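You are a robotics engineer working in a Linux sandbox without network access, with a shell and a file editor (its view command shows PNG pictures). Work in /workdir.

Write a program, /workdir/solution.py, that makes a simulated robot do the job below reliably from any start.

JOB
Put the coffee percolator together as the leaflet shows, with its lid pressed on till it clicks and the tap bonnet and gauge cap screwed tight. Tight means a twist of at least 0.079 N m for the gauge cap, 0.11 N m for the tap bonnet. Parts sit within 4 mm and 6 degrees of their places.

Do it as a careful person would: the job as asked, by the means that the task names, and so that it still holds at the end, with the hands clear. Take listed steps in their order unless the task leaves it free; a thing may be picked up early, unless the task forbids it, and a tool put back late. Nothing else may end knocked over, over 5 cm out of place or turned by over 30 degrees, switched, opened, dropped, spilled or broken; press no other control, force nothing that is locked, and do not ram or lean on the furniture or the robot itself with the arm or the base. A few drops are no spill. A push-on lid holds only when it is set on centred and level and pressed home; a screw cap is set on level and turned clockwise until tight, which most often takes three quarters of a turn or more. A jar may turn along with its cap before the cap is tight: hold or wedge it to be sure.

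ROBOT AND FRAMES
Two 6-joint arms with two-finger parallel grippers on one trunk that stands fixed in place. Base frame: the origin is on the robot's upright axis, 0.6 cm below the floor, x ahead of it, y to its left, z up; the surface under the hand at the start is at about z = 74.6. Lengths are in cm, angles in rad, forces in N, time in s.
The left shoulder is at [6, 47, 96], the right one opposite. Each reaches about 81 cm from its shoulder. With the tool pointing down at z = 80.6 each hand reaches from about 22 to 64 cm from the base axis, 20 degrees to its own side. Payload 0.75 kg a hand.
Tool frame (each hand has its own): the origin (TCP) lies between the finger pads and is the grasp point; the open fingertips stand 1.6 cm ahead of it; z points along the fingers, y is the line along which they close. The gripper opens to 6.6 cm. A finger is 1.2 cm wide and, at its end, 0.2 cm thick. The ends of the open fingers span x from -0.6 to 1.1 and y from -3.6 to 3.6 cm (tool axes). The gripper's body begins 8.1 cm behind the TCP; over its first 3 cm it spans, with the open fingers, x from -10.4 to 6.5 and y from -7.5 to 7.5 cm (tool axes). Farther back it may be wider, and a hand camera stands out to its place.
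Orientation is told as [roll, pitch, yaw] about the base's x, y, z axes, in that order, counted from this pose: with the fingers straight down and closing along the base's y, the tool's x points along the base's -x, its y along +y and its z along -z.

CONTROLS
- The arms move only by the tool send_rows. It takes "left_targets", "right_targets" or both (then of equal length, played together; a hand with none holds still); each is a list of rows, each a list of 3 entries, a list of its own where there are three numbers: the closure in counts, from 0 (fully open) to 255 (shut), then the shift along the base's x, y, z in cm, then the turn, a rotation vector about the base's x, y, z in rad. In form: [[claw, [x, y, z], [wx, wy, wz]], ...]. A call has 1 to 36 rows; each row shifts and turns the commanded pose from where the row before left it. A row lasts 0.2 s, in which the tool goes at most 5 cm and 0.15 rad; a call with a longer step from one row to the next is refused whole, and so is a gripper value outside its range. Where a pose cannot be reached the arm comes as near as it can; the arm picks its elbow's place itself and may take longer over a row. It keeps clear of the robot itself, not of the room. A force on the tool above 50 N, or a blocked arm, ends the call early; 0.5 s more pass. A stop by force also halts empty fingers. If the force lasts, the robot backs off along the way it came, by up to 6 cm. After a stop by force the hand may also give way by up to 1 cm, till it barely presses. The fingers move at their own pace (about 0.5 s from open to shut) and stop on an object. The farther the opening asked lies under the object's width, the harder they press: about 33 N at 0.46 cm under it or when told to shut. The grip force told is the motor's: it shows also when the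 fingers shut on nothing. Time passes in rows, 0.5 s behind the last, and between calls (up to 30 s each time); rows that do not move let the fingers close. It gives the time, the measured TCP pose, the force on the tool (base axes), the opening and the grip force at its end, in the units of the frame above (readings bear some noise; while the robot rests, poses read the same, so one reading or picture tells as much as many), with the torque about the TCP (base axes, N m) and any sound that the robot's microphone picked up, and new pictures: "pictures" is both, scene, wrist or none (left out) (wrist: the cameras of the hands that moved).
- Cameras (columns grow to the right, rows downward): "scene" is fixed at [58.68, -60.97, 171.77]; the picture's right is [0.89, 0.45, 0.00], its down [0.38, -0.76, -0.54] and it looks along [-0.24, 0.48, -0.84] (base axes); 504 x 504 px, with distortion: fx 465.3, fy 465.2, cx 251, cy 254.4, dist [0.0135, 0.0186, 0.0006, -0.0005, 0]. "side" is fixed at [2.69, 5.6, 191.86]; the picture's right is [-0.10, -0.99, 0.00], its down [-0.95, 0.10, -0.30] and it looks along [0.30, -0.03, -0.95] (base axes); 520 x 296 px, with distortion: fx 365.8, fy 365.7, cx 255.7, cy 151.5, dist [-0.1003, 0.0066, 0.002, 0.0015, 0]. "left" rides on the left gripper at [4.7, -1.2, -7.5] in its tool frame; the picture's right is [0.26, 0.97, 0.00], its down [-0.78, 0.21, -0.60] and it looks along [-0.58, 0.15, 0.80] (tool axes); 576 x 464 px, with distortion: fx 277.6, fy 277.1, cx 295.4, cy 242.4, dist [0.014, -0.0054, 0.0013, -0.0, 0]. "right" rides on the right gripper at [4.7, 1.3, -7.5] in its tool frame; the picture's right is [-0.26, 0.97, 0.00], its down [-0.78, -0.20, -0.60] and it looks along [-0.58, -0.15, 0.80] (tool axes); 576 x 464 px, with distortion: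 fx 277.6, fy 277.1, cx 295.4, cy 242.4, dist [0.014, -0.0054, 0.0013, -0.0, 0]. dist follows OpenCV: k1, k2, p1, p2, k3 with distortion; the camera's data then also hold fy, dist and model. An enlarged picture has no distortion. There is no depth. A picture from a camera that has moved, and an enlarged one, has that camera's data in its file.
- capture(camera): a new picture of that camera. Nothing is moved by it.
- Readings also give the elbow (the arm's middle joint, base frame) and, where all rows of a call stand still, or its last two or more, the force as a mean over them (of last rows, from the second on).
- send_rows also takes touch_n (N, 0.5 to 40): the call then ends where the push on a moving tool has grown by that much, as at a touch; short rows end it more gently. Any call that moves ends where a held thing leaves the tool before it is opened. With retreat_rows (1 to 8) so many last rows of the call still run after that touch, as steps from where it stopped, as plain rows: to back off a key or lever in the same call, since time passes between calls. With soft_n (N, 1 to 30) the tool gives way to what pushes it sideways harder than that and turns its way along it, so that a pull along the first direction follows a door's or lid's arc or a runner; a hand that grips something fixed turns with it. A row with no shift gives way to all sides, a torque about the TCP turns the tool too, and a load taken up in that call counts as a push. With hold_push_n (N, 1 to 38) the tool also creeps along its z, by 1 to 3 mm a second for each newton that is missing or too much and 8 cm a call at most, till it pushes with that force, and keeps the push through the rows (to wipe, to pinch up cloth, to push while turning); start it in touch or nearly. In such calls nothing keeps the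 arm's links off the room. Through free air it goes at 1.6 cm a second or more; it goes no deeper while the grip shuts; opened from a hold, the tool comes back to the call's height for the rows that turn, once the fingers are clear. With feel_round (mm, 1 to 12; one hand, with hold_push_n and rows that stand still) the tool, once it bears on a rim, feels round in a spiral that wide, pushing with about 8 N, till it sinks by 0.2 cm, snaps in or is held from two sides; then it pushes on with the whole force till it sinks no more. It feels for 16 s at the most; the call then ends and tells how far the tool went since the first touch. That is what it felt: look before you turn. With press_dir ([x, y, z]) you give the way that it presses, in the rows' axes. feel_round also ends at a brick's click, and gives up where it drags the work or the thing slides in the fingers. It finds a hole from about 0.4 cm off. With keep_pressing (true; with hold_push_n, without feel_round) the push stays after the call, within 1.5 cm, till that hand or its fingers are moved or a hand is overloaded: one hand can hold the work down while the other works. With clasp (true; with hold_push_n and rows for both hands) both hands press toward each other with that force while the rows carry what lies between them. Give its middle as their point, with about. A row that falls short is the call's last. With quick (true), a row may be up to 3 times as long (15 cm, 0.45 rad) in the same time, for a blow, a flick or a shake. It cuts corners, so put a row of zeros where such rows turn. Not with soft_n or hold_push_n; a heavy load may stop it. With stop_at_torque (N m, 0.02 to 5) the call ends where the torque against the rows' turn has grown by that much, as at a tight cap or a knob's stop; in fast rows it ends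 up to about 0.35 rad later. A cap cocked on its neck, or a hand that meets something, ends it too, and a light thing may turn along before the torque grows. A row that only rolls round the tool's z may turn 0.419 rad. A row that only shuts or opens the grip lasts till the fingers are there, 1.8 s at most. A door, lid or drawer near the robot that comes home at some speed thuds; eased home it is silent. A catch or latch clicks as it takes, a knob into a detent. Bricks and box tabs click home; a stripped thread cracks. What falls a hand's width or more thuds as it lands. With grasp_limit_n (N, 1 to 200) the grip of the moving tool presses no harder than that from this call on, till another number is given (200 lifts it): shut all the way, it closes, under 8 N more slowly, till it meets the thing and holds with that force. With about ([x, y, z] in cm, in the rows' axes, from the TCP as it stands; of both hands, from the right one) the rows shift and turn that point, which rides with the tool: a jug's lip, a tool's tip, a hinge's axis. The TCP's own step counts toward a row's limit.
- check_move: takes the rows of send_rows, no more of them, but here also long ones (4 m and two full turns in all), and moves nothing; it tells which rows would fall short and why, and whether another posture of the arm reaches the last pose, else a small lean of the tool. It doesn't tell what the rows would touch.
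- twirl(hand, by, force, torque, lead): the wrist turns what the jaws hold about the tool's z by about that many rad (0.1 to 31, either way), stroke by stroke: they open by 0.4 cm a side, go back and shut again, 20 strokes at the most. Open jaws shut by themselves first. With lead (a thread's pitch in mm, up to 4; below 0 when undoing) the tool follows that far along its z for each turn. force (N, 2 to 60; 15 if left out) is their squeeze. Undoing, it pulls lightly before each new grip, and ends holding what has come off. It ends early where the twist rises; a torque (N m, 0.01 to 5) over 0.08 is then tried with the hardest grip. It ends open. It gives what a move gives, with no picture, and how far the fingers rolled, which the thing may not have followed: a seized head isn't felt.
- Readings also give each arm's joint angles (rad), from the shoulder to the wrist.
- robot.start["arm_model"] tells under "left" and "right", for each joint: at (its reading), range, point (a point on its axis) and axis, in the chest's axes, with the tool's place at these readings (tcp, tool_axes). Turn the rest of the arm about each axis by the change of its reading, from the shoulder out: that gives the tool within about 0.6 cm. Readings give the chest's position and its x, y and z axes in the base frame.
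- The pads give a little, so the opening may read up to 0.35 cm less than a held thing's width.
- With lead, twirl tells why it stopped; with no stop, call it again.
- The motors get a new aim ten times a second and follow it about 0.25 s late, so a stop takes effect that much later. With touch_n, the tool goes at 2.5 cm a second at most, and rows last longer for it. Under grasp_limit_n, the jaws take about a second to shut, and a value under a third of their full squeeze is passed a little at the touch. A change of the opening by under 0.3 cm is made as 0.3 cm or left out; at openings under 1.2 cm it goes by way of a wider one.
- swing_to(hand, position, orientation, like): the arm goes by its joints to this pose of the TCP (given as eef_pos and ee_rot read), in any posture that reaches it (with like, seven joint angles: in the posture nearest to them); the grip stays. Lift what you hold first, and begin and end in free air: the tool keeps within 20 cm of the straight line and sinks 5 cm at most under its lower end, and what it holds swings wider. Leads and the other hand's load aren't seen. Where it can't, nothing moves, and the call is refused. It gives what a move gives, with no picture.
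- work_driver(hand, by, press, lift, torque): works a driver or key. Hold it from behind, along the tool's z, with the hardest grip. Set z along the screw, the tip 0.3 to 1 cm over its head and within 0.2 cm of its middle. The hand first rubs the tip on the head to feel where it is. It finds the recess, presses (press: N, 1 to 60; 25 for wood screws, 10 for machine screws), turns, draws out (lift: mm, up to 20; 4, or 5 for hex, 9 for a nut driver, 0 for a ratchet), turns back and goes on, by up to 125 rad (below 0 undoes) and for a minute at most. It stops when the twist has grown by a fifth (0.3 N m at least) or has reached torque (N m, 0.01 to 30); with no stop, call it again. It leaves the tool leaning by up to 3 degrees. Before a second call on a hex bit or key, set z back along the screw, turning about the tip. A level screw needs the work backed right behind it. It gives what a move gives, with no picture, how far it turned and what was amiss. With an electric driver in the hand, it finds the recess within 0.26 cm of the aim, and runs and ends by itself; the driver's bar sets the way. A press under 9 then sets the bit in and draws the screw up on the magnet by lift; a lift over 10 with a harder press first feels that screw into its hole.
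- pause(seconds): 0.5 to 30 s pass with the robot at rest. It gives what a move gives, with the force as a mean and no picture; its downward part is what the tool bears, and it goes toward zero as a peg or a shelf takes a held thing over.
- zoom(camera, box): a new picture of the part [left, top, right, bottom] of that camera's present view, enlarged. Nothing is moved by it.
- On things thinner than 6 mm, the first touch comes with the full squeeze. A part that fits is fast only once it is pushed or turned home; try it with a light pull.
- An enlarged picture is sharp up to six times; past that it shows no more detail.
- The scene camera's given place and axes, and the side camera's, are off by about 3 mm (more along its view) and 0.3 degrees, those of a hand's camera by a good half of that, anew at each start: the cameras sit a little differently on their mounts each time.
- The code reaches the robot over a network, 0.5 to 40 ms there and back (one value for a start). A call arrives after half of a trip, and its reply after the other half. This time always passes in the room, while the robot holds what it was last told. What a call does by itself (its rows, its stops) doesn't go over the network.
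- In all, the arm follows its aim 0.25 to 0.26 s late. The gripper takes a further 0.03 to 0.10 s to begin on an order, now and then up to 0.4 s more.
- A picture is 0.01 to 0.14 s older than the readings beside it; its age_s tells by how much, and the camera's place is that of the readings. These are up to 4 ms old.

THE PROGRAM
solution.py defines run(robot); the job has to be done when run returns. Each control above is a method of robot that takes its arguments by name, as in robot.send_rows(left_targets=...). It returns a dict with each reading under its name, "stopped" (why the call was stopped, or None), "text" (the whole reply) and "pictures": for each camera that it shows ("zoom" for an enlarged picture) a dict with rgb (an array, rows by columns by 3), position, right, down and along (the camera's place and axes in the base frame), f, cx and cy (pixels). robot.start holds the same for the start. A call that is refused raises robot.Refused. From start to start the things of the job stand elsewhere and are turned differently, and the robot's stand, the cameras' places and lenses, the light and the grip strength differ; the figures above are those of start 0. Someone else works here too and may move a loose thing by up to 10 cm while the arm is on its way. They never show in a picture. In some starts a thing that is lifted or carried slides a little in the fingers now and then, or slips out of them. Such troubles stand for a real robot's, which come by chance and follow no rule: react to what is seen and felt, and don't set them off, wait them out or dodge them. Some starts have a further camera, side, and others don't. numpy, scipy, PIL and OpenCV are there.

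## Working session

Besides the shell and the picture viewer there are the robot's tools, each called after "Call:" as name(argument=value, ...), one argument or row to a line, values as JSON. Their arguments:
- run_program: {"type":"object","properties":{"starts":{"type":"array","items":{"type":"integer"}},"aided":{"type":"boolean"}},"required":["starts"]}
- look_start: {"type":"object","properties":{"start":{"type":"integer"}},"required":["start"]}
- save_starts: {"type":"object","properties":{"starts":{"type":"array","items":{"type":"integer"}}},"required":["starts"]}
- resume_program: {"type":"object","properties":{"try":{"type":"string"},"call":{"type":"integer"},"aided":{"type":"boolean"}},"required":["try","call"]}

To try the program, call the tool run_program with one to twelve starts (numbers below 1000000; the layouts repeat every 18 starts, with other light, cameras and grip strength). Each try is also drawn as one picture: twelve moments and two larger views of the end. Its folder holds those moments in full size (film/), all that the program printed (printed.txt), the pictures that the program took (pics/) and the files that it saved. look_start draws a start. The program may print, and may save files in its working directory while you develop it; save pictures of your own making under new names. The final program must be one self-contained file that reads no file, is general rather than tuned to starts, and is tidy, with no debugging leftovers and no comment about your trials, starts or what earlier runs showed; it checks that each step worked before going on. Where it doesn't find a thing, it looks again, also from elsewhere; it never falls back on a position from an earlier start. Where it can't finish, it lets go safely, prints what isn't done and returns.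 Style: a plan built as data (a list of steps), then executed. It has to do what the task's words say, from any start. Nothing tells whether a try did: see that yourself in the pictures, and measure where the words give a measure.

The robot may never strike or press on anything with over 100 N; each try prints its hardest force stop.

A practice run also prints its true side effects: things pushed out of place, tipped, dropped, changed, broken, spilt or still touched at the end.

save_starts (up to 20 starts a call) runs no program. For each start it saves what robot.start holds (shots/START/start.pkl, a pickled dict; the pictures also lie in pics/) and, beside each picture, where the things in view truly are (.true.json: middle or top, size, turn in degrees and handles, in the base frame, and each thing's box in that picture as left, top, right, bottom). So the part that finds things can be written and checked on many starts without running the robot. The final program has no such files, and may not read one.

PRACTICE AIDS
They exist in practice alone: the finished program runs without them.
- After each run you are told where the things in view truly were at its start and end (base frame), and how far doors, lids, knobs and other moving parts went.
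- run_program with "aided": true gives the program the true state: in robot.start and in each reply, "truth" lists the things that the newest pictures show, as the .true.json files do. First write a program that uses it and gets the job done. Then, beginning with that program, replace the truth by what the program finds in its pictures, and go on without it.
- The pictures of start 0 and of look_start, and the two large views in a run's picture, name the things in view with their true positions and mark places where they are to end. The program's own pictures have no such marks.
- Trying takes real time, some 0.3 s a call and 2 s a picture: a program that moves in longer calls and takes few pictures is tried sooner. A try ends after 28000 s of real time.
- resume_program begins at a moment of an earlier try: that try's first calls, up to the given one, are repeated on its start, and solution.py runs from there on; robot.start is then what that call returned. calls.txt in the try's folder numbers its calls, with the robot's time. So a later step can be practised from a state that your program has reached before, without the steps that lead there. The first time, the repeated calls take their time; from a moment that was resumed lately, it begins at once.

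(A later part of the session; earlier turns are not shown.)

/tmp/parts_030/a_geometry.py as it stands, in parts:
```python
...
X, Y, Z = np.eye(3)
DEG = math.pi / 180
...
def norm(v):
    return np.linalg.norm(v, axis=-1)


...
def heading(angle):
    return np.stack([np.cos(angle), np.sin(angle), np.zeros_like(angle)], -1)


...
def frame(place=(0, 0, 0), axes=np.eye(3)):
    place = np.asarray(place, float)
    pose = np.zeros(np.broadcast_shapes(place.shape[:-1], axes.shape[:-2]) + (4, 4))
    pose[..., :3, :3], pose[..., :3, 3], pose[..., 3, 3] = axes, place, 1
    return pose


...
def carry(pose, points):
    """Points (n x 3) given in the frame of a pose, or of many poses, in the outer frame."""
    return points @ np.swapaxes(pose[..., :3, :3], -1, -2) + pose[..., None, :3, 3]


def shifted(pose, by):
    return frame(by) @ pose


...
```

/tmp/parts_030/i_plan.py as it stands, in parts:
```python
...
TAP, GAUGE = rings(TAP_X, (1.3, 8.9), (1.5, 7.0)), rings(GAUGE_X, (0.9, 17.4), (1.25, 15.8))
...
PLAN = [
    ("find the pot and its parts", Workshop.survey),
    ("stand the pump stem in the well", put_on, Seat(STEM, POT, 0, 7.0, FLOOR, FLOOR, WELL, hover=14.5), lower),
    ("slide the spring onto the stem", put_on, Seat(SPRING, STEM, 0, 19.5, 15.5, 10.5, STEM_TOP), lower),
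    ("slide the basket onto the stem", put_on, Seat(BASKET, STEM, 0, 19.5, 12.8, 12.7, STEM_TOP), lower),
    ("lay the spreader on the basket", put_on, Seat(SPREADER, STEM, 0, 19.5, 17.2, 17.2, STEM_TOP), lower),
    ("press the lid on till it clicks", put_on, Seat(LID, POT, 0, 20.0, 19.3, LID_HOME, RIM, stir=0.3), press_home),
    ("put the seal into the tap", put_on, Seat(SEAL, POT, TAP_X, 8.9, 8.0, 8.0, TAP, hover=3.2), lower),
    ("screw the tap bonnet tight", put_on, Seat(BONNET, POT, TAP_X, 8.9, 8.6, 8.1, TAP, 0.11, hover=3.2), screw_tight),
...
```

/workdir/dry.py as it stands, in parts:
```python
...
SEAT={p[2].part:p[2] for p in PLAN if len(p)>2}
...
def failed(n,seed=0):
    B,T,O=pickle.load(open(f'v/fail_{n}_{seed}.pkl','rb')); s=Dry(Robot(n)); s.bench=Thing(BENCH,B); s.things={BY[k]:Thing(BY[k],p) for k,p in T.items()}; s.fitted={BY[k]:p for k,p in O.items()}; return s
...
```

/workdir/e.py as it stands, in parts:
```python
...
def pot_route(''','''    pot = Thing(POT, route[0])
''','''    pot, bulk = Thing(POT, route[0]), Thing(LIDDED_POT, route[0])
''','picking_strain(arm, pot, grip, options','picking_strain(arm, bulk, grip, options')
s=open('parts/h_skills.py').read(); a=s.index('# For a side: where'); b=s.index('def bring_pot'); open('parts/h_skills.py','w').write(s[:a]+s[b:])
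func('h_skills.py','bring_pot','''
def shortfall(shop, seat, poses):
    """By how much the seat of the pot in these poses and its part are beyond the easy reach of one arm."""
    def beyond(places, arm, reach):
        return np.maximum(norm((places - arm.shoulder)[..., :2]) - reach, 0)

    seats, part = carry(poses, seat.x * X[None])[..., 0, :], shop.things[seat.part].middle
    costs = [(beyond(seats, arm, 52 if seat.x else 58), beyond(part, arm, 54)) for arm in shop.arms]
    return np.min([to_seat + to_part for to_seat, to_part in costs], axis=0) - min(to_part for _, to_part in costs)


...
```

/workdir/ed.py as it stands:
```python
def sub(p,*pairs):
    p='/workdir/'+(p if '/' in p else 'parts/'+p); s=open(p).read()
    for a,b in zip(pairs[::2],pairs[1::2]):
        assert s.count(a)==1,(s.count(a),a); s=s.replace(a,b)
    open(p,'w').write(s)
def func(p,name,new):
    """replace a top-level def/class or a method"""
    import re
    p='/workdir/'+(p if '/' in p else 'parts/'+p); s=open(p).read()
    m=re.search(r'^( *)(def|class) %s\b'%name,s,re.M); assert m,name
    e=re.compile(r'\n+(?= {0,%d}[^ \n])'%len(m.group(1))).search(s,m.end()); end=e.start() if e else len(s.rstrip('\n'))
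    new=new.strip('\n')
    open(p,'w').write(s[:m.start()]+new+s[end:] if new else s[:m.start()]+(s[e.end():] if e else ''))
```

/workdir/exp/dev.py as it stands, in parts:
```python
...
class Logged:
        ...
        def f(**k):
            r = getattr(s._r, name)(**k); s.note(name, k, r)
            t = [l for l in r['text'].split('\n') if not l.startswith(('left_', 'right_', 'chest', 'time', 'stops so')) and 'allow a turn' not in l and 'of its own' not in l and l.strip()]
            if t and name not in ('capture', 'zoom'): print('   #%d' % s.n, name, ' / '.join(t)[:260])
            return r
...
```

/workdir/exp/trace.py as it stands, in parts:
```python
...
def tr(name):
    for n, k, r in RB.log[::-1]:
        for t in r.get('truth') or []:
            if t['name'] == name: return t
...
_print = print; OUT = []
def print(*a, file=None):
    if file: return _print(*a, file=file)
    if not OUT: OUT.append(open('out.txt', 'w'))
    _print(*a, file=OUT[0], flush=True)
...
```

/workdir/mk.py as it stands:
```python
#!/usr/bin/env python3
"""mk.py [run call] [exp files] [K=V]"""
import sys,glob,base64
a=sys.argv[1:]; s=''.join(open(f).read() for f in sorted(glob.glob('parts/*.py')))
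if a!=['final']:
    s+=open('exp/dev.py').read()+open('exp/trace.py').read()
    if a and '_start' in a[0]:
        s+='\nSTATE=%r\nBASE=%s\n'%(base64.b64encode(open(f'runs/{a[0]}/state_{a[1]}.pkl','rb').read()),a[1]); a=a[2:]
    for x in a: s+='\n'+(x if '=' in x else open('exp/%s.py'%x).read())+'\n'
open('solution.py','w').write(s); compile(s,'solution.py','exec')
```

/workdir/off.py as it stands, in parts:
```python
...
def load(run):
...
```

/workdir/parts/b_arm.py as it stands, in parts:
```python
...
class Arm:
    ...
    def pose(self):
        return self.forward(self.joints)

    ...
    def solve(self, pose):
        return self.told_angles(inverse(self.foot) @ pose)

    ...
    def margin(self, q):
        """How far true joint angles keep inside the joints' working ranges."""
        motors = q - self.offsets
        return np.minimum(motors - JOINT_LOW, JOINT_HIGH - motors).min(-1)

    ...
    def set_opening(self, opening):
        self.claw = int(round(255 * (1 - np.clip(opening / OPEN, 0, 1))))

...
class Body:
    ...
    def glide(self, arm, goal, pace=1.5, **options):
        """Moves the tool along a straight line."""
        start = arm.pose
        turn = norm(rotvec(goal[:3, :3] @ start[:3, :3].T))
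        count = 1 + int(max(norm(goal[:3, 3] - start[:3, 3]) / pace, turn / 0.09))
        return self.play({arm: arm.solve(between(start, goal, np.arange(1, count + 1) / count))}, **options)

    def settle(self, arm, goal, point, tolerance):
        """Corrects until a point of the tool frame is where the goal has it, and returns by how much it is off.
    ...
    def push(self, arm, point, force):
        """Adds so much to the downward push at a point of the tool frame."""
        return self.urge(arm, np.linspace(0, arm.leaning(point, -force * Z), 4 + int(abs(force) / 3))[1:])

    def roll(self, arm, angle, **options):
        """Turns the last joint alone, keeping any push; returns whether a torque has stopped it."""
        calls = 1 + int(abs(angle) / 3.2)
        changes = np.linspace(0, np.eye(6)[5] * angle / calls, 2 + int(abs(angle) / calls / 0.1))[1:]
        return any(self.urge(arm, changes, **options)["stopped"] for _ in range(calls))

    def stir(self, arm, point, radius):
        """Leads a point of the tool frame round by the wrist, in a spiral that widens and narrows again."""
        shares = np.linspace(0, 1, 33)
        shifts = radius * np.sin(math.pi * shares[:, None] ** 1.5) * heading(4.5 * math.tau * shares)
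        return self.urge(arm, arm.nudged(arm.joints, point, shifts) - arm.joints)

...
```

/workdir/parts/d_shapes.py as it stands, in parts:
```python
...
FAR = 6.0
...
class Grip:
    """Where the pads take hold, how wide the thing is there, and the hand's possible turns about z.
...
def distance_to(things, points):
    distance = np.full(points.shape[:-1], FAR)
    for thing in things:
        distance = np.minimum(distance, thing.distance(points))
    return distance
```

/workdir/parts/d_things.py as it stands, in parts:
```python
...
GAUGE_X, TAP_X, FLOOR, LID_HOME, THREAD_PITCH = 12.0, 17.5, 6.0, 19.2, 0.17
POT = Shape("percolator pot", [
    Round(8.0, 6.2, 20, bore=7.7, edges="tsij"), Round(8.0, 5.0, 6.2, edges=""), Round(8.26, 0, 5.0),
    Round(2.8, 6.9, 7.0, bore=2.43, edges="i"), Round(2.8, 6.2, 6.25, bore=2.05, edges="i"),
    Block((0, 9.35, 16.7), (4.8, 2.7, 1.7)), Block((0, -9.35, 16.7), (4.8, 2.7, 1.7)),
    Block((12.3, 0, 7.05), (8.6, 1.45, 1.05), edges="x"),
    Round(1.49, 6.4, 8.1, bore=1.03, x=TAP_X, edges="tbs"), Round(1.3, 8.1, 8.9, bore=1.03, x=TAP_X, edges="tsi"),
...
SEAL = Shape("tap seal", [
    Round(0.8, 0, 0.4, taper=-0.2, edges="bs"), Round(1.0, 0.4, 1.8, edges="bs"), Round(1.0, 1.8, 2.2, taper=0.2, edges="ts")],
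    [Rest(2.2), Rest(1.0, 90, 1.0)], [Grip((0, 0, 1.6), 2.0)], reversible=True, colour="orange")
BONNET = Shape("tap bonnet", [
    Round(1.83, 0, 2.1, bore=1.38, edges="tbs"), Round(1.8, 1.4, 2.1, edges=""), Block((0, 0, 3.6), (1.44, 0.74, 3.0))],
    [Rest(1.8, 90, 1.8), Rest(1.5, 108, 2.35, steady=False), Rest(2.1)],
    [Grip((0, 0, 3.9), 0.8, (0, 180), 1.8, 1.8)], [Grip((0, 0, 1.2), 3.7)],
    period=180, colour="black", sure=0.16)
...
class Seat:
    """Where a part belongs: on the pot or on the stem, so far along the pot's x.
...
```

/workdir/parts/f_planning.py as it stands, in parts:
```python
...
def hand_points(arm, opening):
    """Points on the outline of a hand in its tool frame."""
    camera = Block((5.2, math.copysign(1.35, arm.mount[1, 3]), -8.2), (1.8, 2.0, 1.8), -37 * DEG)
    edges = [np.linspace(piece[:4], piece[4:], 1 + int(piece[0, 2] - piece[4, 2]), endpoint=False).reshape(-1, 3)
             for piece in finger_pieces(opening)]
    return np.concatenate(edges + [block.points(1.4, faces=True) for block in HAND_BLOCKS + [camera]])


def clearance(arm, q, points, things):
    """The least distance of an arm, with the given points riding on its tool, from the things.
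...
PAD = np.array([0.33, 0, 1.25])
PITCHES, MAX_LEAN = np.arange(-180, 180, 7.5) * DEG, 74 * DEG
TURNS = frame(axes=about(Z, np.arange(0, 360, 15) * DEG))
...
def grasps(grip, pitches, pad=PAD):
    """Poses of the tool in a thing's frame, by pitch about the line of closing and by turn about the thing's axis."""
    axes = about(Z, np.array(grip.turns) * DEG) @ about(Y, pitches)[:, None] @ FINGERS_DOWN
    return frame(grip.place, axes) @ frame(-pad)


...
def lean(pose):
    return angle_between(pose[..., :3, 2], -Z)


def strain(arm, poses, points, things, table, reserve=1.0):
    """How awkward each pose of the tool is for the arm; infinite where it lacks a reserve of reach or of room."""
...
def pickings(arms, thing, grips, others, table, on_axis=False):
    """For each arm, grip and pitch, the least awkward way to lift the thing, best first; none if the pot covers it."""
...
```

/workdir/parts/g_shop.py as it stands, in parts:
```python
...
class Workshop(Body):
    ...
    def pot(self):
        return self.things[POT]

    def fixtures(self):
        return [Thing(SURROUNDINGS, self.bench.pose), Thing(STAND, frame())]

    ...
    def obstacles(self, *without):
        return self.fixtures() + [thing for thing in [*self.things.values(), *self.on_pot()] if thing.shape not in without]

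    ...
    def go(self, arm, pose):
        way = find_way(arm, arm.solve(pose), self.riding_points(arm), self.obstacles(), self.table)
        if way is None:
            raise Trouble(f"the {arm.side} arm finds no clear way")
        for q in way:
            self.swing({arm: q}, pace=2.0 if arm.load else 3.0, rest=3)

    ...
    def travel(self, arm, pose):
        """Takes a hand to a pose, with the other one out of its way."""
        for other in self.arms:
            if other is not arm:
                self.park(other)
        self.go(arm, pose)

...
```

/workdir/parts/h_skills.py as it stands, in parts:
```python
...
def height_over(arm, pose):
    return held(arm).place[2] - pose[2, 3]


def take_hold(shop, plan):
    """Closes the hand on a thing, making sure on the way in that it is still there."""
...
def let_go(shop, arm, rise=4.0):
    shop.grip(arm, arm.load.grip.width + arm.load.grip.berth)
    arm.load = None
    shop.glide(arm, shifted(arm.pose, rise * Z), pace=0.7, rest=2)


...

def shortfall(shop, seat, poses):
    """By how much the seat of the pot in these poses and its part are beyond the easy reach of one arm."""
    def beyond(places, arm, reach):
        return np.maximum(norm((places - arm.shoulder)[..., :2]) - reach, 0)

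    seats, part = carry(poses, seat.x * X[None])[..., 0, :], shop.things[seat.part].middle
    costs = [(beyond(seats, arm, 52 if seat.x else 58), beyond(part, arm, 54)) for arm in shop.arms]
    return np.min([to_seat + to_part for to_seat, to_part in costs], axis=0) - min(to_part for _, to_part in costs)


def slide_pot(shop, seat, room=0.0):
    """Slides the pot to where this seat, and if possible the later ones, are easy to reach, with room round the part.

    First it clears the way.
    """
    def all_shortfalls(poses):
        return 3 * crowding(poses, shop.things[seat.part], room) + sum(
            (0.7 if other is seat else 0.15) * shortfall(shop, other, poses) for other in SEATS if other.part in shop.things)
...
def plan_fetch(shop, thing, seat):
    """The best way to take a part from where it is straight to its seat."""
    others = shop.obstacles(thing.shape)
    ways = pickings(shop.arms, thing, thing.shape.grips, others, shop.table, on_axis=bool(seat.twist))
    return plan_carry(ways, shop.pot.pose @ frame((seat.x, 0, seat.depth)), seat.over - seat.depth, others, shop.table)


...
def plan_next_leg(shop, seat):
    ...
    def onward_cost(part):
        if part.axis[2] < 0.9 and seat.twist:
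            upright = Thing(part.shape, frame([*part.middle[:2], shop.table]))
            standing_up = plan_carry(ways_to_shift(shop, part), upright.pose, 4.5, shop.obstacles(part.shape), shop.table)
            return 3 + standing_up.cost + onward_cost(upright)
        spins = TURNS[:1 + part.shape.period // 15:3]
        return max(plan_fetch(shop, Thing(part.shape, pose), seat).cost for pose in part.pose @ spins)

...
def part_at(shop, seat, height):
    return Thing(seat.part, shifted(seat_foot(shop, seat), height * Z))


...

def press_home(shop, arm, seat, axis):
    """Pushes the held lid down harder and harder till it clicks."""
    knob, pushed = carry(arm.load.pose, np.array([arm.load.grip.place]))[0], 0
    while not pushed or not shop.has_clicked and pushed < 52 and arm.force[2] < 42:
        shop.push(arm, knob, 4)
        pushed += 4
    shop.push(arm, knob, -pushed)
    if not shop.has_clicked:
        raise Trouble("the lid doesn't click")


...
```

View /workdir/v/a.png

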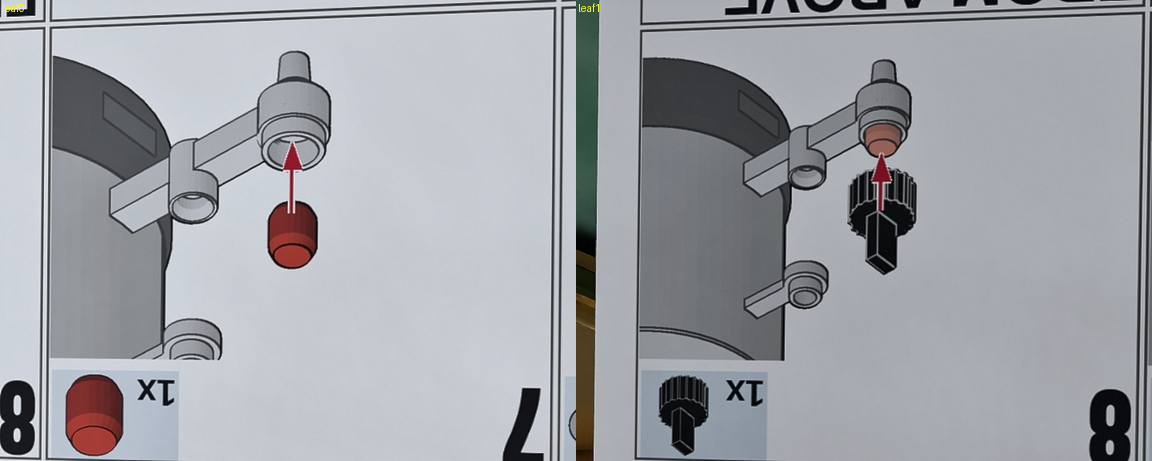

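```bash
cd /workdir && python3 - <<'E'
import cv2,numpy as np
a=cv2.imread('runs/031_start9/leaf1.png')[50:170,265:350]; b=cv2.imread('runs/031_start9/leaf0.png')[38:195,238:350]
cv2.imwrite('v/a.png',np.hstack([cv2.resize(a,(425,600),interpolation=cv2.INTER_CUBIC),cv2.resize(b,(428,600),interpolation=cv2.INTER_CUBIC)]))
E
```

```text
(no output)
```

View /workdir/v/a.png

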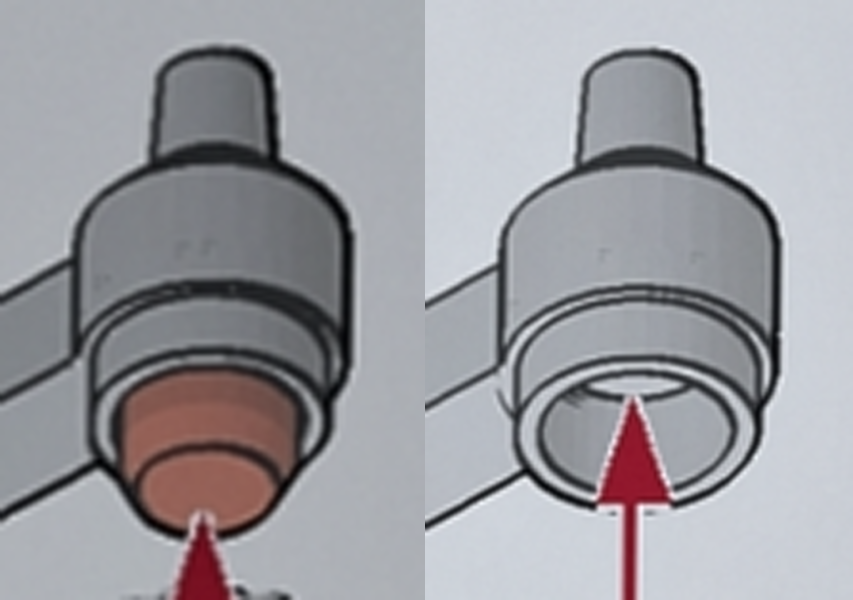

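```bash
cd /workdir && cat > exp/e10.py <<'E'
def main(shop, step, extra):
    L, R = shop.arms; seat = PLAN[6][2]
    def tell(): s, p = tr(SEAL.name), tr(POT.name); _print('%.1f/%.1f/%.0f/%.0f' % (s['foot_top_z'][0] - p['foot_top_z'][0], p['foot_top_z'][1] - p['foot_top_z'][0], L.force[2], R.force[2]), end=' ')
    thing = part_at(shop, seat, 8.15); others = shop.obstacles(SEAL)
    plan = pickings([R], thing, SEAL.grips, others, shop.table, True)[0]
    take_hold(shop, plan); tell()
    for k in range(3):
        shop.push(R, PAD * Z, 2.5); tell()
        for a in (0.7, -0.7): shop.roll(R, a); tell(); _print('tw%.2f' % R.twist, end=' ')
    shop.push(R, PAD * Z, -6); let_go(shop, R); tell(); _print('B')
    def spot(arm, x, z):
        c = shop.pot.pose @ grasps(Grip((x, 0, z + 0.35), 0), PITCHES).reshape(-1, 4, 4)
        cost = np.maximum(*[strain(arm, shifted(c, h * Z), hand_points(arm, 0), [shop.pot], shop.table) for h in (0, 3)]) + 3 * lean(c) ** 2
        _print('lean', lean(c[cost.argmin()]) / DEG, cost.min()); return c[cost.argmin()]
    a, b = spot(L, 0, 23.8), spot(R, TAP_X, 10.3)
    R.set_opening(0); L.set_opening(0)
    shop.travel(L, shifted(a, 3 * Z)); shop.settle(L, shifted(a, 0.3 * Z), PAD, 0.2)
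    shop.go(R, shifted(b, 3 * Z)); shop.settle(R, shifted(b, 0.3 * Z), PAD, 0.12)
    RB.capture(camera='right')
    for k in range(3): shop.push(L, PAD, 10); tell()
    for k in range(10): shop.push(R, PAD, 3); tell()
    shop.push(R, PAD, -30); tell(); shop.glide(R, shifted(b, 3 * Z), rest=3); tell(); shop.push(L, PAD, -30)
E
./mk.py 030_start9 373 e10
```

```text
(no output)
```

Call:
resume_program(
  try="030_start9",
  call=373,
  aided=true,
)

```text
start 9: the program ran to its end; ended at 796 s after 44 calls; force stops 0; side effects: none; picture: runs/032_start9/film.png
truly, at the start (base frame, cm): percolator pot middle [46.0, 1.9, 83.6], turned -86.0 degrees; pump stem middle [27.3, 8.5, 80.3], turned -104.0 degrees; stem spring middle [43.8, 44.3, 74.7], turned 4.0 degrees; coffee basket middle [35.4, 20.6, 75.8], turned -99.0 degrees; water spreader middle [33.0, 34.6, 74.3], turned -80.0 degrees; gauge tube middle [38.1, -37.6, 79.3], turned -88.0 degrees; tap seal middle [29.5, -16.0, 74.7], turned 55.0 degrees; percolator lid middle [41.3, -21.7, 75.9], turned 94.0 degrees; gauge cap middle [30.1, -29.2, 74.7], turned 172.0 degrees; tap bonnet middle [30.0, -37.0, 75.4], turned -75.0 degrees; leaflet middle [57.1, 40.2, 86.8], turned -86.0 degrees; tube holder middle [38.1, -37.6, 75.1], turned -88.0 degrees; brass cross middle [70.6, -6.7, 76.7], turned 94.0 degrees; leaflet middle [61.9, -33.7, 86.8], turned 94.0 degrees
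truly, at the end (base frame, cm): percolator pot middle [34.4, 3.4, 83.6], turned -34.0 degrees; gauge tube middle [38.1, -37.6, 79.3], turned -88.0 degrees; tap seal middle [27.4, -6.9, 82.6], turned -138.0 degrees; percolator lid middle [37.3, 7.6, 95.1], turned 73.0 degrees; gauge cap middle [30.1, -29.2, 74.7], turned 172.0 degrees; tap bonnet middle [30.0, -37.0, 75.4], turned -75.0 degrees; tube holder middle [38.1, -37.6, 75.1], turned -88.0 degrees; brass cross middle [70.6, -6.7, 76.7], turned 94.0 degrees; leaflet middle [61.9, -33.7, 86.8], turned 94.0 degrees
8.1/20.0/1/1 8.1/20.0/1/4 8.0/20.0/1/3 tw0.05 8.0/20.0/1/1 tw-0.10 8.0/20.0/1/5 7.8/20.0/1/3 tw0.09 7.9/20.0/1/4 tw-0.55 8.0/20.1/1/6 8.0/20.6/1/6 tw0.45 7.8/20.0/1/6 tw-0.63 7.9/20.0/1/-1 B
lean 22.500000000000036 1.1126955633269886
lean 1.2074182697257333e-06 0.5093257344479547
7.9/20.0/0/1 7.9/20.0/4/1 7.9/20.0/19/1 7.9/20.0/19/1 7.9/20.0/19/2 7.9/20.0/20/1 7.9/20.0/19/3 7.9/20.1/20/6 7.9/20.1/19/11 7.9/20.4/18/17 7.9/20.6/18/20 8.0/21.2/19/22 8.0/21.5/18/24 7.9/20.2/23/-1 7.9/20.2/22/-2
```

```bash
cd /workdir && cat > exp/e10.py <<'E'
def main(shop, step, extra):
    L, R = shop.arms; seat = PLAN[6][2]
    def tell(): s, p = tr(SEAL.name), tr(POT.name); _print('%.1f(%.2f)/%.1f/%.0f' % (s['foot_top_z'][0] - p['foot_top_z'][0], R.pose[2, 3] - shop.table - 2.85, p['foot_top_z'][1] - p['foot_top_z'][0], R.force[2]), end=' ')
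    thing = part_at(shop, seat, 8.15); others = shop.obstacles(SEAL)
    plan = pickings([R], thing, SEAL.grips, others, shop.table, True)[0]
    take_hold(shop, plan); tell()
    for k in range(4):
        shop.push(R, PAD * Z, 2); tell()
        for a in (0.2, 0.35): shop.stir(R, R.load.pose[:3, 3], a); tell()
        _print()
    shop.push(R, PAD * Z, -6); let_go(shop, R); tell()
E
./mk.py 030_start9 373 e10
```

```text
(no output)
```

Call:
resume_program(
  try="030_start9",
  call=373,
  aided=true,
)

```text
start 9: the program ran to its end; ended at 786 s after 23 calls; force stops 0; side effects: none; picture: runs/033_start9/film.png
truly, at the start (base frame, cm): percolator pot middle [46.0, 1.9, 83.6], turned -86.0 degrees; pump stem middle [27.3, 8.5, 80.3], turned -104.0 degrees; stem spring middle [43.8, 44.3, 74.7], turned 4.0 degrees; coffee basket middle [35.4, 20.6, 75.8], turned -99.0 degrees; water spreader middle [33.0, 34.6, 74.3], turned -80.0 degrees; gauge tube middle [38.1, -37.6, 79.3], turned -88.0 degrees; tap seal middle [29.5, -16.0, 74.7], turned 55.0 degrees; percolator lid middle [41.3, -21.7, 75.9], turned 94.0 degrees; gauge cap middle [30.1, -29.2, 74.7], turned 172.0 degrees; tap bonnet middle [30.0, -37.0, 75.4], turned -75.0 degrees; leaflet middle [57.1, 40.2, 86.8], turned -86.0 degrees; tube holder middle [38.1, -37.6, 75.1], turned -88.0 degrees; brass cross middle [70.6, -6.7, 76.7], turned 94.0 degrees; leaflet middle [61.9, -33.7, 86.8], turned 94.0 degrees
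truly, at the end (base frame, cm): percolator pot middle [37.3, -2.2, 83.6], turned -68.0 degrees; gauge tube middle [38.1, -37.6, 79.3], turned -88.0 degrees; tap seal middle [25.9, -6.7, 82.4], turned -137.0 degrees; percolator lid middle [42.1, -0.3, 95.1], turned 40.0 degrees; tap bonnet middle [30.0, -37.0, 75.4], turned -75.0 degrees; tube holder middle [38.1, -37.6, 75.1], turned -88.0 degrees; leaflet middle [57.1, 40.2, 86.8], turned -86.0 degrees
8.1(8.20)/20.0/0 8.1(8.19)/20.0/4 8.1(8.21)/20.0/2 8.0(8.18)/20.0/3 
8.1(8.12)/20.1/6 8.0(8.09)/20.0/6 7.9(8.04)/20.0/5 
7.9(7.98)/20.2/7 7.9(7.94)/20.2/5 7.8(7.94)/20.0/6 
7.9(7.93)/20.1/8 7.9(7.87)/20.1/9 7.8(7.83)/20.1/6 
7.7(11.74)/20.0/-1
```

```bash
cd /workdir && cat > t11.py <<'E'
from ed import *
sub('parts/h_skills.py','''def press_home(''','''def work_in(shop, arm, seat, axis):
    """Wiggles a part that sits tight down into its seat, under a push that is too light to upset the pot."""
    foot = arm.load.pose[:3, 3]
    for _ in range(8):
        shop.stir(arm, foot, 0.35)
        if height_over(arm, axis) > seat.home:
            shop.push(arm, foot, 1.2)


def press_home(''')
sub('parts/i_plan.py','''("put the seal into the tap", put_on, Seat(SEAL, POT, TAP_X, 8.9, 8.0, 8.0, TAP, hover=3.2), lower)''','''("push the seal into the tap", put_on, Seat(SEAL, POT, TAP_X, 8.9, 7.9, 7.8, TAP, hover=3.2), work_in)''')
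sub('parts/d_things.py','[Grip((0, 0, 1.6), 2.0)]','[Grip((0, 0, 1.7), 2.0)]')
from dry import *
s=failed(2); seat=SEAT[BONNET]; t=s.things[BONNET]
print(t.middle,t.axis,s.pot.place,plan_fetch(s,t,seat).cost,shortfall(s,seat,s.pot.pose))
print([round(w.cost,1) for w in pickings(s.arms,t,BONNET.grips,s.obstacles(BONNET),s.table,True)])
g=grasps(BONNET.grips[0],np.zeros(1),PAD*Z)[0,0]; P=s.pot.pose@frame((seat.x,0,seat.depth))@TURNS@g; a=s.arms[1]
for o in s.obstacles():
    c=clearance(a,a.solve(P),hand_points(a,2.6),[o])
    if c.min()<3: print(o.shape.name,c.round(1))
print(a.margin(a.solve(P)).max())
E
python3 t11.py
```

```text
[ 37.09 -31.77  76.65] [-0. -0.  1.] [28.98 -6.44 74.1 ] inf 0.0
[]
surroundings [-0.2  2.   3.   1.4  1.1  1.2  1.1  2.7  4.5  4.8  3.5  3.   2.6  3.   3.   1.4  1.1  1.2  1.1  2.7  1.4 -0.6 -0.6 -0.5]
percolator pot [2.5 1.8 1.5 0.9 0.3 0.6 1.4 0.6 0.3 0.9 1.8 2.2 2.8 2.2 1.8 0.9 0.3 0.6 1.4 0.6 0.3 0.9 1.5 1.8]
percolator lid [2.3 1.9 2.1 2.6 1.4 0.9 1.2 0.9 1.4 2.6 2.6 2.6 2.7 2.6 2.6 2.6 1.4 0.9 1.2 0.9 1.4 2.6 3.8 2.8]
tap seal [2. 2. 2. 2. 2. 2. 2. 2. 2. 2. 2. 2. 2. 2. 2. 2. 2. 2. 2. 2. 2. 2. 2. 2.]
0.5317367750168052
```

```bash
cd /workdir && cat > t11.py <<'E'
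from ed import *
func('parts/h_skills.py','shortfall','''
def shortfall(shop, seat, poses):
    """By how much the seat of the pot in these poses and its part are beyond the easy reach of one arm.

    Any lack of room for a hand that turns over a screw neck adds to it.
    """
    def beyond(places, arm, reach):
        return np.maximum(norm((places - arm.shoulder)[..., :2]) - reach, 0)

    seats, part = carry(poses, seat.x * X[None])[..., 0, :], shop.things[seat.part].middle
    costs = [(beyond(seats, arm, 52 if seat.x else 58), beyond(part, arm, 54)) for arm in shop.arms]
    lack = np.min([to_seat + to_part for to_seat, to_part in costs], axis=0) - min(to_part for _, to_part in costs)
    if seat.twist:
        sweep = 6.5 * heading(np.arange(0, math.tau, 0.7)) + (seat.depth + 15) * Z
        lack += 2.5 * (FAR - distance_to(shop.fixtures(), seats[..., None, :] + sweep).min(-1))
    return lack
''')
sub('parts/h_skills.py','spins = TURNS[:1 + part.shape.period // 15:3]','spins = TURNS[:max(part.shape.period // 15, 1)]')
E
python3 t11.py; ./d
```

```text
0 0 ok cpu 38 pot [40. 0.] -116 tap in 6 drops 0 picks 10 bonnR12
1 0 ok cpu 45 pot [40. 1.] -118 tap in 5 drops 0 picks 11
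2 0 ok cpu 84 pot [29. -6.] -104 tap in 5 drops 0 picks 12
3 0 ok cpu 37 pot [39. -0.] -112 tap in 6 drops 0 picks 10 bonnR14
4 0 ok cpu 45 pot [53. -3.] -138 tap in 6 drops 0 picks 10
5 0 ok cpu 41 pot [43. -2.] -135 tap in 4 drops 0 picks 10
6 0 ok cpu 47 pot [45. -5.] -84 tap in 12 drops 0 picks 10 bonnR10
7 0 ok cpu 78 pot [37. 3.] -92 tap in 16 drops 0 picks 11 bonnR8
8 0 ok cpu 40 pot [42. 1.] -111 tap in 6 drops 0 picks 11
9 0 ok cpu 45 pot [42. 2.] -146 tap in 4 drops 0 picks 10
10 0 ok cpu 57 pot [49. -8.] -146 tap in 6 drops 0 picks 11
 HIT robot's stand left fetch/pu/pick_up/take_hold/settle -0.21
11 0 ok cpu 43 pot [46. -5.] 170 tap in 0 drops 0 picks 10 bonnR7
12 0 ok cpu 50 pot [43. 2.] -127 tap in -3 drops 0 picks 11
13 0 ok cpu 41 pot [42. -2.] -78 tap in 13 drops 0 picks 10 bonnR7
14 0 ok cpu 59 pot [41. 1.] -134 tap in 5 drops 0 picks 11
 HIT surroundings right engage/line_up/sight_seat/look_round/go/go -0.44
15 0 ok cpu 44 pot [42. 1.] -132 tap in -2 drops 0 picks 10 bonnR8
16 0 ok cpu 54 pot [43. -0.] -124 tap in 9 drops 0 picks 11
 HIT percolator lid left fetch/bring_near/slide_pot/drag_pot -0.22
17 0 ok cpu 66 pot [41. 0.] -173 tap in -3 drops 0 picks 11 sealL7
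```

```bash
cd /workdir && for d in runs/030_*; do grep '^== ' $d/out.txt | sed -n '1p;$!{h;d};x;p' | awk '{printf "%s %s %s | ", $(NF-3), $(NF-1), $NF}'; echo; done; ./mk.py; rm -rf /tmp/parts_034; cp -r parts /tmp/parts_034; (while sleep 30; do free -m | awk '/Mem/{print $7}'; done > v/mem.txt 2>&1 &) ; sleep 0
```

```text
0 98 12:26 | 80 331 12:34 | 
0 98 12:25 | 66 334 12:30 | 
0 98 12:25 | 173 334 13:06 | 
0 98 12:26 | 184 327 13:13 | 
0 98 12:25 | 65 341 12:30 | 
0 98 12:26 | 69 331 12:32 | 
0 98 12:26 | 317 333 13:16 | 
0 98 12:25 | 163 315 13:02 | 
```

Call:
run_program(
  starts=[12,13,14,15,16,17,19,20,24,25],
  aided=true,
)

```text
start 12: the program ran to its end; ended at 1894 s after 857 calls; force stops 0; side effects: none; picture: runs/034_start12/film.png
truly, at the start (base frame, cm): percolator pot middle [55.6, 9.7, 84.2], turned -87.0 degrees; pump stem middle [36.6, 11.3, 81.0], turned -88.0 degrees; stem spring middle [38.2, 36.2, 75.3], turned -86.0 degrees; coffee basket middle [47.3, 30.1, 76.5], turned -83.0 degrees; water spreader middle [39.7, 53.5, 74.9], turned -6.0 degrees; gauge tube middle [56.2, -27.9, 79.9], turned -104.0 degrees; tap seal middle [39.1, -14.9, 75.3], turned -144.0 degrees; percolator lid middle [51.2, -14.0, 76.5], turned 97.0 degrees; gauge cap middle [49.5, -26.9, 75.3], turned 75.0 degrees; tap bonnet middle [39.5, -20.8, 76.0], turned 106.0 degrees; leaflet middle [64.3, 46.8, 87.5], turned -82.0 degrees; tube holder middle [56.2, -27.9, 75.7], turned -104.0 degrees
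truly, at the end (base frame, cm): percolator pot middle [38.7, -4.8, 84.2], turned -41.0 degrees; pump stem middle [42.1, -0.9, 87.0], turned -148.0 degrees; coffee basket middle [42.2, -0.9, 89.2], turned 139.0 degrees; water spreader middle [42.2, -0.9, 92.1], turned -154.0 degrees; gauge tube middle [34.2, -10.1, 87.4], turned -128.0 degrees; tap seal middle [30.6, -14.1, 83.0], turned 107.0 degrees; percolator lid middle [42.1, -0.9, 95.7], turned 94.0 degrees; gauge cap middle [34.2, -10.0, 91.9], turned -77.0 degrees; tap bonnet middle [30.6, -14.2, 84.9], turned -172.0 degrees

start 13: the program ran to its end; ended at 2761 s after 981 calls; force stops 4, the hardest at 54 N; side effects: none; picture: runs/034_start13/film.png
truly, at the start (base frame, cm): percolator pot middle [56.0, -11.0, 84.7], turned -88.0 degrees; pump stem middle [38.6, 5.4, 81.4], turned -126.0 degrees; stem spring middle [51.4, 37.9, 75.8], turned 11.0 degrees; coffee basket middle [49.4, 11.5, 76.9], turned -93.0 degrees; water spreader middle [48.4, 24.6, 75.4], turned 179.0 degrees; gauge tube middle [45.4, -46.9, 80.4], turned -105.0 degrees; tap seal middle [38.9, -22.0, 75.8], turned 102.0 degrees; percolator lid middle [48.7, -33.3, 77.0], turned 95.0 degrees; gauge cap middle [38.2, -53.4, 75.8], turned 63.0 degrees; tap bonnet middle [54.0, -57.0, 76.5], turned 155.0 degrees; leaflet middle [67.3, 26.4, 87.9], turned -87.0 degrees; tube holder middle [45.4, -46.9, 76.2], turned -105.0 degrees
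truly, at the end (base frame, cm): percolator pot middle [44.3, -7.6, 84.7], turned 2.0 degrees; stem spring middle [44.0, -2.5, 86.3], turned -95.0 degrees; coffee basket middle [44.0, -2.5, 89.6], turned -60.0 degrees; water spreader middle [44.0, -2.6, 92.6], turned 93.0 degrees; gauge tube middle [44.6, -14.5, 87.9], turned -157.0 degrees; tap seal middle [44.8, -20.0, 83.4], turned -139.0 degrees; percolator lid middle [44.0, -2.5, 96.2], turned -114.0 degrees; gauge cap middle [44.5, -14.5, 92.4], turned 143.0 degrees; tap bonnet middle [44.8, -20.0, 85.4], turned 3.0 degrees; tube holder middle [45.4, -46.9, 76.2], turned -105.0 degrees
truly, parts that move: stand mixer head turns from 0 (shut) to 50 (open) degrees: -0 at the start, -0 to -0 on the way, -0 at the end

start 14: the program ran to its end; ended at 1551 s after 718 calls; force stops 0; side effects: none; picture: runs/034_start14/film.png
truly, at the start (base frame, cm): percolator pot middle [49.7, 3.1, 84.2], turned -94.0 degrees; pump stem middle [31.9, 33.3, 80.9], turned 174.0 degrees; stem spring middle [27.9, 25.0, 75.3], turned 122.0 degrees; coffee basket middle [40.5, 23.3, 76.4], turned -77.0 degrees; water spreader middle [44.1, 39.6, 74.9], turned 128.0 degrees; gauge tube middle [43.0, -33.6, 79.9], turned -93.0 degrees; tap seal middle [33.8, -39.5, 75.3], turned 13.0 degrees; percolator lid middle [44.8, -20.6, 76.5], turned 94.0 degrees; gauge cap middle [32.2, -19.4, 75.3], turned 3.0 degrees; tap bonnet middle [47.0, -44.9, 76.0], turned -19.0 degrees; tube holder middle [43.0, -33.6, 75.7], turned -93.0 degrees
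truly, at the end (base frame, cm): percolator pot middle [41.7, -4.9, 84.2], turned -43.0 degrees; pump stem middle [45.2, -1.2, 86.9], turned -48.0 degrees; coffee basket middle [45.3, -1.2, 89.1], turned 104.0 degrees; water spreader middle [45.3, -1.2, 92.1], turned -157.0 degrees; gauge tube middle [37.1, -10.0, 87.4], turned -122.0 degrees; tap seal middle [33.3, -14.0, 82.9], turned -159.0 degrees; percolator lid middle [45.2, -1.1, 95.7], turned 34.0 degrees; gauge cap middle [37.0, -9.9, 91.9], turned 145.0 degrees; tap bonnet middle [33.3, -14.0, 84.9], turned 32.0 degrees; tube holder middle [43.0, -33.6, 75.7], turned -93.0 degrees

start 15: the program ran to its end; ended at 1439 s after 746 calls; force stops 0; side effects: none; picture: runs/034_start15/film.png
truly, at the start (base frame, cm): percolator pot middle [56.2, 8.7, 84.5], turned -92.0 degrees; pump stem middle [34.1, 7.8, 81.3], turned 175.0 degrees; stem spring middle [32.3, 19.4, 75.6], turned 14.0 degrees; coffee basket middle [47.2, 28.7, 76.8], turned -85.0 degrees; water spreader middle [41.9, 44.5, 75.2], turned 26.0 degrees; gauge tube middle [49.4, -31.4, 80.2], turned -102.0 degrees; tap seal middle [33.0, -18.3, 75.6], turned -134.0 degrees; percolator lid middle [44.5, -17.3, 76.8], turned 95.0 degrees; gauge cap middle [42.7, -34.5, 75.6], turned 144.0 degrees; tap bonnet middle [49.7, -40.3, 76.3], turned 171.0 degrees; leaflet middle [64.1, 47.2, 87.8], turned -85.0 degrees
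truly, at the end (base frame, cm): percolator pot middle [36.0, -5.5, 84.5], turned -44.0 degrees; pump stem middle [39.6, -1.8, 87.3], turned 127.0 degrees; stem spring middle [39.7, -1.8, 86.1], turned 115.0 degrees; coffee basket middle [39.6, -1.7, 89.5], turned 121.0 degrees; water spreader middle [39.7, -1.8, 92.4], turned -128.0 degrees; gauge tube middle [31.3, -10.4, 87.7], turned 159.0 degrees; tap seal middle [27.4, -14.3, 83.3], turned -87.0 degrees; percolator lid middle [39.6, -1.8, 96.1], turned 62.0 degrees; gauge cap middle [31.2, -10.4, 92.3], turned 147.0 degrees

start 16: the program ran to its end; ended at 2340 s after 1249 calls; force stops 0; side effects: none; picture: runs/034_start16/film.png
truly, at the start (base frame, cm): percolator pot middle [45.9, -1.4, 83.6], turned -94.0 degrees; pump stem middle [30.4, 17.3, 80.3], turned 151.0 degrees; stem spring middle [28.4, 4.0, 74.7], turned 17.0 degrees; coffee basket middle [43.4, 19.9, 75.8], turned 73.0 degrees; water spreader middle [42.5, 37.7, 74.3], turned -93.0 degrees; gauge tube middle [48.3, -40.1, 79.3], turned -90.0 degrees; tap seal middle [38.2, -46.4, 74.7], turned 103.0 degrees; percolator lid middle [38.2, -25.7, 75.9], turned 92.0 degrees; gauge cap middle [37.7, -38.9, 74.7], turned -84.0 degrees; tap bonnet middle [27.0, -6.5, 75.4], turned 78.0 degrees; tube holder middle [48.3, -40.1, 75.1], turned -90.0 degrees; leaflet middle [61.9, -36.6, 86.9], turned 91.0 degrees
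truly, at the end (base frame, cm): percolator pot middle [39.9, -7.6, 83.6], turned -34.0 degrees; pump stem middle [42.9, -3.3, 86.3], turned 51.0 degrees; coffee basket middle [42.9, -3.3, 88.5], turned 128.0 degrees; water spreader middle [42.9, -3.3, 91.5], turned 110.0 degrees; gauge tube middle [36.1, -13.2, 86.8], turned -45.0 degrees; tap seal middle [33.0, -17.7, 82.4], turned 175.0 degrees; percolator lid middle [42.8, -3.3, 95.1], turned -137.0 degrees; gauge cap middle [36.1, -13.2, 91.3], turned 131.0 degrees; tap bonnet middle [33.0, -17.8, 84.3], turned -167.0 degrees; tube holder middle [47.7, -40.2, 75.1], turned -90.0 degrees
truly, parts that move: stand mixer head turns from 0 (shut) to 50 (open) degrees: -0 at the start, -0 to -0 on the way, -0 at the end

start 17: the program ran to its end; ended at 562 s after 306 calls; force stops 0; side effects: perc lid is still touched; picture: runs/034_start17/film.png
truly, at the start (base frame, cm): percolator pot middle [47.7, 8.8, 84.4], turned -83.0 degrees; pump stem middle [27.3, 23.4, 81.1], turned 65.0 degrees; stem spring middle [42.8, 36.9, 75.5], turned 72.0 degrees; coffee basket middle [38.8, 27.1, 76.6], turned 99.0 degrees; water spreader middle [33.9, 46.5, 75.1], turned 49.0 degrees; gauge tube middle [47.1, -33.8, 80.1], turned -101.0 degrees; tap seal middle [28.5, 4.9, 75.5], turned -160.0 degrees; percolator lid middle [39.9, -18.2, 76.7], turned 94.0 degrees; gauge cap middle [40.3, -36.1, 75.5], turned -7.0 degrees; tap bonnet middle [27.5, 10.7, 76.2], turned -78.0 degrees; leaflet middle [58.9, 46.6, 87.6], turned -85.0 degrees; tube holder middle [47.1, -33.8, 75.9], turned -101.0 degrees; leaflet middle [64.4, -27.2, 87.6], turned 95.0 degrees
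truly, at the end (base frame, cm): percolator pot middle [37.2, 3.4, 84.4], turned -87.0 degrees; pump stem middle [42.4, 3.7, 87.1], turned -124.0 degrees; stem spring middle [42.5, 3.7, 86.0], turned 127.0 degrees; coffee basket middle [42.5, 3.7, 89.3], turned -20.0 degrees; water spreader middle [42.5, 3.7, 92.3], turned 154.0 degrees; gauge tube middle [47.1, -33.8, 80.1], turned -101.0 degrees; tap seal middle [28.5, 4.9, 75.5], turned -160.0 degrees; percolator lid middle [38.6, -17.6, 83.1], turned 48.0 degrees; gauge cap middle [40.3, -36.1, 75.5], turned -7.0 degrees; tap bonnet middle [27.5, 10.7, 76.2], turned -78.0 degrees; tube holder middle [47.1, -33.8, 75.9], turned -101.0 degrees; leaflet middle [64.4, -27.2, 87.6], turned 95.0 degrees; brass cross middle [72.8, -0.2, 77.5], turned 95.0 degrees; leaflet middle [58.9, 46.6, 87.6], turned -85.0 degrees
FAILED at step 5

start 19: the program ran to its end; ended at 1580 s after 746 calls; force stops 0; side effects: none; picture: runs/034_start19/film.png
truly, at the start (base frame, cm): percolator pot middle [53.0, -0.1, 83.5], turned -98.0 degrees; pump stem middle [30.9, 33.9, 80.3], turned 62.0 degrees; stem spring middle [50.2, 33.0, 74.6], turned 103.0 degrees; coffee basket middle [41.7, 22.1, 75.8], turned -99.0 degrees; water spreader middle [39.6, 45.8, 74.2], turned -153.0 degrees; gauge tube middle [49.3, -40.3, 79.2], turned -97.0 degrees; tap seal middle [34.0, -40.5, 74.6], turned -123.0 degrees; percolator lid middle [39.8, -24.3, 75.8], turned 89.0 degrees; gauge cap middle [43.9, -49.5, 74.6], turned 82.0 degrees; tap bonnet middle [40.1, -41.2, 75.3], turned -23.0 degrees; tube holder middle [49.3, -40.3, 75.0], turned -97.0 degrees
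truly, at the end (base frame, cm): percolator pot middle [40.8, -5.6, 83.5], turned -36.0 degrees; pump stem middle [43.8, -1.4, 86.3], turned 172.0 degrees; coffee basket middle [43.9, -1.5, 88.5], turned 20.0 degrees; water spreader middle [43.9, -1.5, 91.4], turned -57.0 degrees; gauge tube middle [36.8, -11.2, 86.7], turned -80.0 degrees; tap seal middle [33.5, -15.6, 82.3], turned 25.0 degrees; percolator lid middle [43.8, -1.4, 95.0], turned -96.0 degrees; gauge cap middle [36.8, -11.1, 91.2], turned -135.0 degrees; tap bonnet middle [33.5, -15.6, 84.2], turned -156.0 degrees; tube holder middle [49.2, -40.4, 75.0], turned -97.0 degrees

start 20: the program ran to its end; ended at 2005 s after 752 calls; force stops 0; side effects: none; picture: runs/034_start20/film.png
truly, at the start (base frame, cm): percolator pot middle [49.1, -5.3, 84.1], turned 86.0 degrees; pump stem middle [28.7, 19.0, 80.9], turned 144.0 degrees; stem spring middle [31.3, 7.2, 75.2], turned -128.0 degrees; coffee basket middle [39.9, 13.3, 76.4], turned -93.0 degrees; water spreader middle [35.7, 36.8, 74.8], turned 31.0 degrees; gauge tube middle [41.5, -43.8, 79.8], turned -93.0 degrees; tap seal middle [26.1, 7.0, 75.2], turned 140.0 degrees; percolator lid middle [33.9, -29.5, 76.4], turned 91.0 degrees; gauge cap middle [34.0, -45.6, 75.2], turned -57.0 degrees; tap bonnet middle [33.8, -52.4, 75.9], turned 180.0 degrees; leaflet middle [57.7, 32.9, 87.4], turned -91.0 degrees; tube holder middle [41.5, -43.8, 75.6], turned -93.0 degrees; brass cross middle [67.1, -15.0, 77.2], turned 89.0 degrees; leaflet middle [56.1, -41.0, 87.4], turned 89.0 degrees
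truly, at the end (base frame, cm): percolator pot middle [29.6, -9.4, 84.1], turned -23.0 degrees; coffee basket middle [31.6, -4.8, 89.1], turned -115.0 degrees; water spreader middle [31.6, -4.8, 92.0], turned 150.0 degrees; gauge tube middle [41.5, -43.8, 79.8], turned -93.0 degrees; tap seal middle [24.8, -20.8, 83.0], turned -143.0 degrees; percolator lid middle [31.6, -4.7, 95.6], turned -36.0 degrees; gauge cap middle [34.0, -45.6, 75.2], turned -57.0 degrees; tap bonnet middle [33.8, -52.4, 75.9], turned 180.0 degrees; tube holder middle [41.5, -43.8, 75.6], turned -93.0 degrees; leaflet middle [56.1, -41.0, 87.4], turned 89.0 degrees; stand mixer cord middle [38.4, 87.3, 92.9]
truly, parts that move: stand mixer head turns from 0 (shut) to 50 (open) degrees: -0 at the start, -0 to -0 on the way, -0 at the end; stand mixer beater turns from 0 (shut) to 180 (open) degrees: 0 at the start, 0 to 0 on the way, 0 at the end
FAILED at step 6

start 24: the program ran to its end; ended at 1558 s after 721 calls; force stops 0; side effects: none; picture: runs/034_start24/film.png
truly, at the start (base frame, cm): percolator pot middle [56.0, -11.4, 84.0], turned -84.0 degrees; pump stem middle [40.0, 7.7, 80.7], turned -63.0 degrees; stem spring middle [37.7, 15.4, 75.1], turned 114.0 degrees; coffee basket middle [51.6, 10.6, 76.2], turned -82.0 degrees; water spreader middle [47.7, 26.6, 74.7], turned -39.0 degrees; gauge tube middle [57.4, -54.2, 79.7], turned -68.0 degrees; tap seal middle [38.7, -21.8, 75.1], turned 93.0 degrees; percolator lid middle [52.1, -33.9, 76.3], turned 93.0 degrees; gauge cap middle [43.8, -51.6, 75.1], turned -32.0 degrees; tap bonnet middle [39.7, -29.0, 75.8], turned 97.0 degrees
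truly, at the end (base frame, cm): percolator pot middle [43.9, -8.4, 84.0], turned 1.0 degrees; pump stem middle [43.9, -3.3, 86.7], turned -8.0 degrees; coffee basket middle [43.8, -3.3, 88.9], turned -98.0 degrees; water spreader middle [43.8, -3.3, 91.9], turned -129.0 degrees; gauge tube middle [44.1, -15.2, 87.2], turned -110.0 degrees; tap seal middle [44.1, -20.7, 82.7], turned -15.0 degrees; percolator lid middle [43.8, -3.2, 95.5], turned 62.0 degrees; gauge cap middle [44.0, -15.2, 91.7], turned 102.0 degrees; tap bonnet middle [44.1, -20.7, 84.7], turned 1.0 degrees; stand mixer cord middle [47.3, 80.6, 92.8]
truly, parts that move: stand mixer head turns from 0 (shut) to 50 (open) degrees: -0 at the start, -0 to -0 on the way, -0 at the end

start 25: the program ran to its end; ended at 1522 s after 730 calls; force stops 0; side effects: none; picture: runs/034_start25/film.png
truly, at the start (base frame, cm): percolator pot middle [47.2, -12.0, 83.0], turned -92.0 degrees; pump stem middle [28.5, 3.6, 79.8], turned 134.0 degrees; stem spring middle [45.3, 23.3, 74.1], turned 123.0 degrees; coffee basket middle [40.8, 6.7, 75.3], turned -88.0 degrees; water spreader middle [34.2, 19.8, 73.7], turned -9.0 degrees; gauge tube middle [33.7, -54.7, 78.7], turned -63.0 degrees; tap seal middle [28.8, -8.5, 74.1], turned -22.0 degrees; percolator lid middle [38.8, -36.3, 75.3], turned 90.0 degrees; gauge cap middle [25.9, -35.7, 74.1], turned 26.0 degrees; tap bonnet middle [26.9, -17.5, 74.8], turned 130.0 degrees; leaflet middle [57.8, 23.9, 86.3], turned -90.0 degrees
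truly, at the end (base frame, cm): percolator pot middle [41.9, -6.1, 83.0], turned -30.0 degrees; pump stem middle [44.6, -1.7, 85.8], turned 130.0 degrees; stem spring middle [44.5, -1.7, 84.6], turned -73.0 degrees; coffee basket middle [44.6, -1.7, 88.0], turned -15.0 degrees; water spreader middle [44.6, -1.7, 90.9], turned 97.0 degrees; gauge tube middle [38.5, -12.0, 86.2], turned -121.0 degrees; tap seal middle [35.7, -16.7, 81.8], turned -122.0 degrees; percolator lid middle [44.5, -1.7, 94.6], turned 0.0 degrees; gauge cap middle [38.5, -12.0, 90.8], turned -109.0 degrees; tap bonnet middle [35.7, -16.8, 83.8], turned 145.0 degrees; tube holder middle [33.8, -54.8, 74.5], turned -63.0 degrees; stand mixer middle [61.2, 73.1, 101.7], turned 90.0 degrees
truly, parts that move: stand mixer head turns from 0 (shut) to 50 (open) degrees: -0 at the start, -0 to -0 on the way, -0 at the end
```

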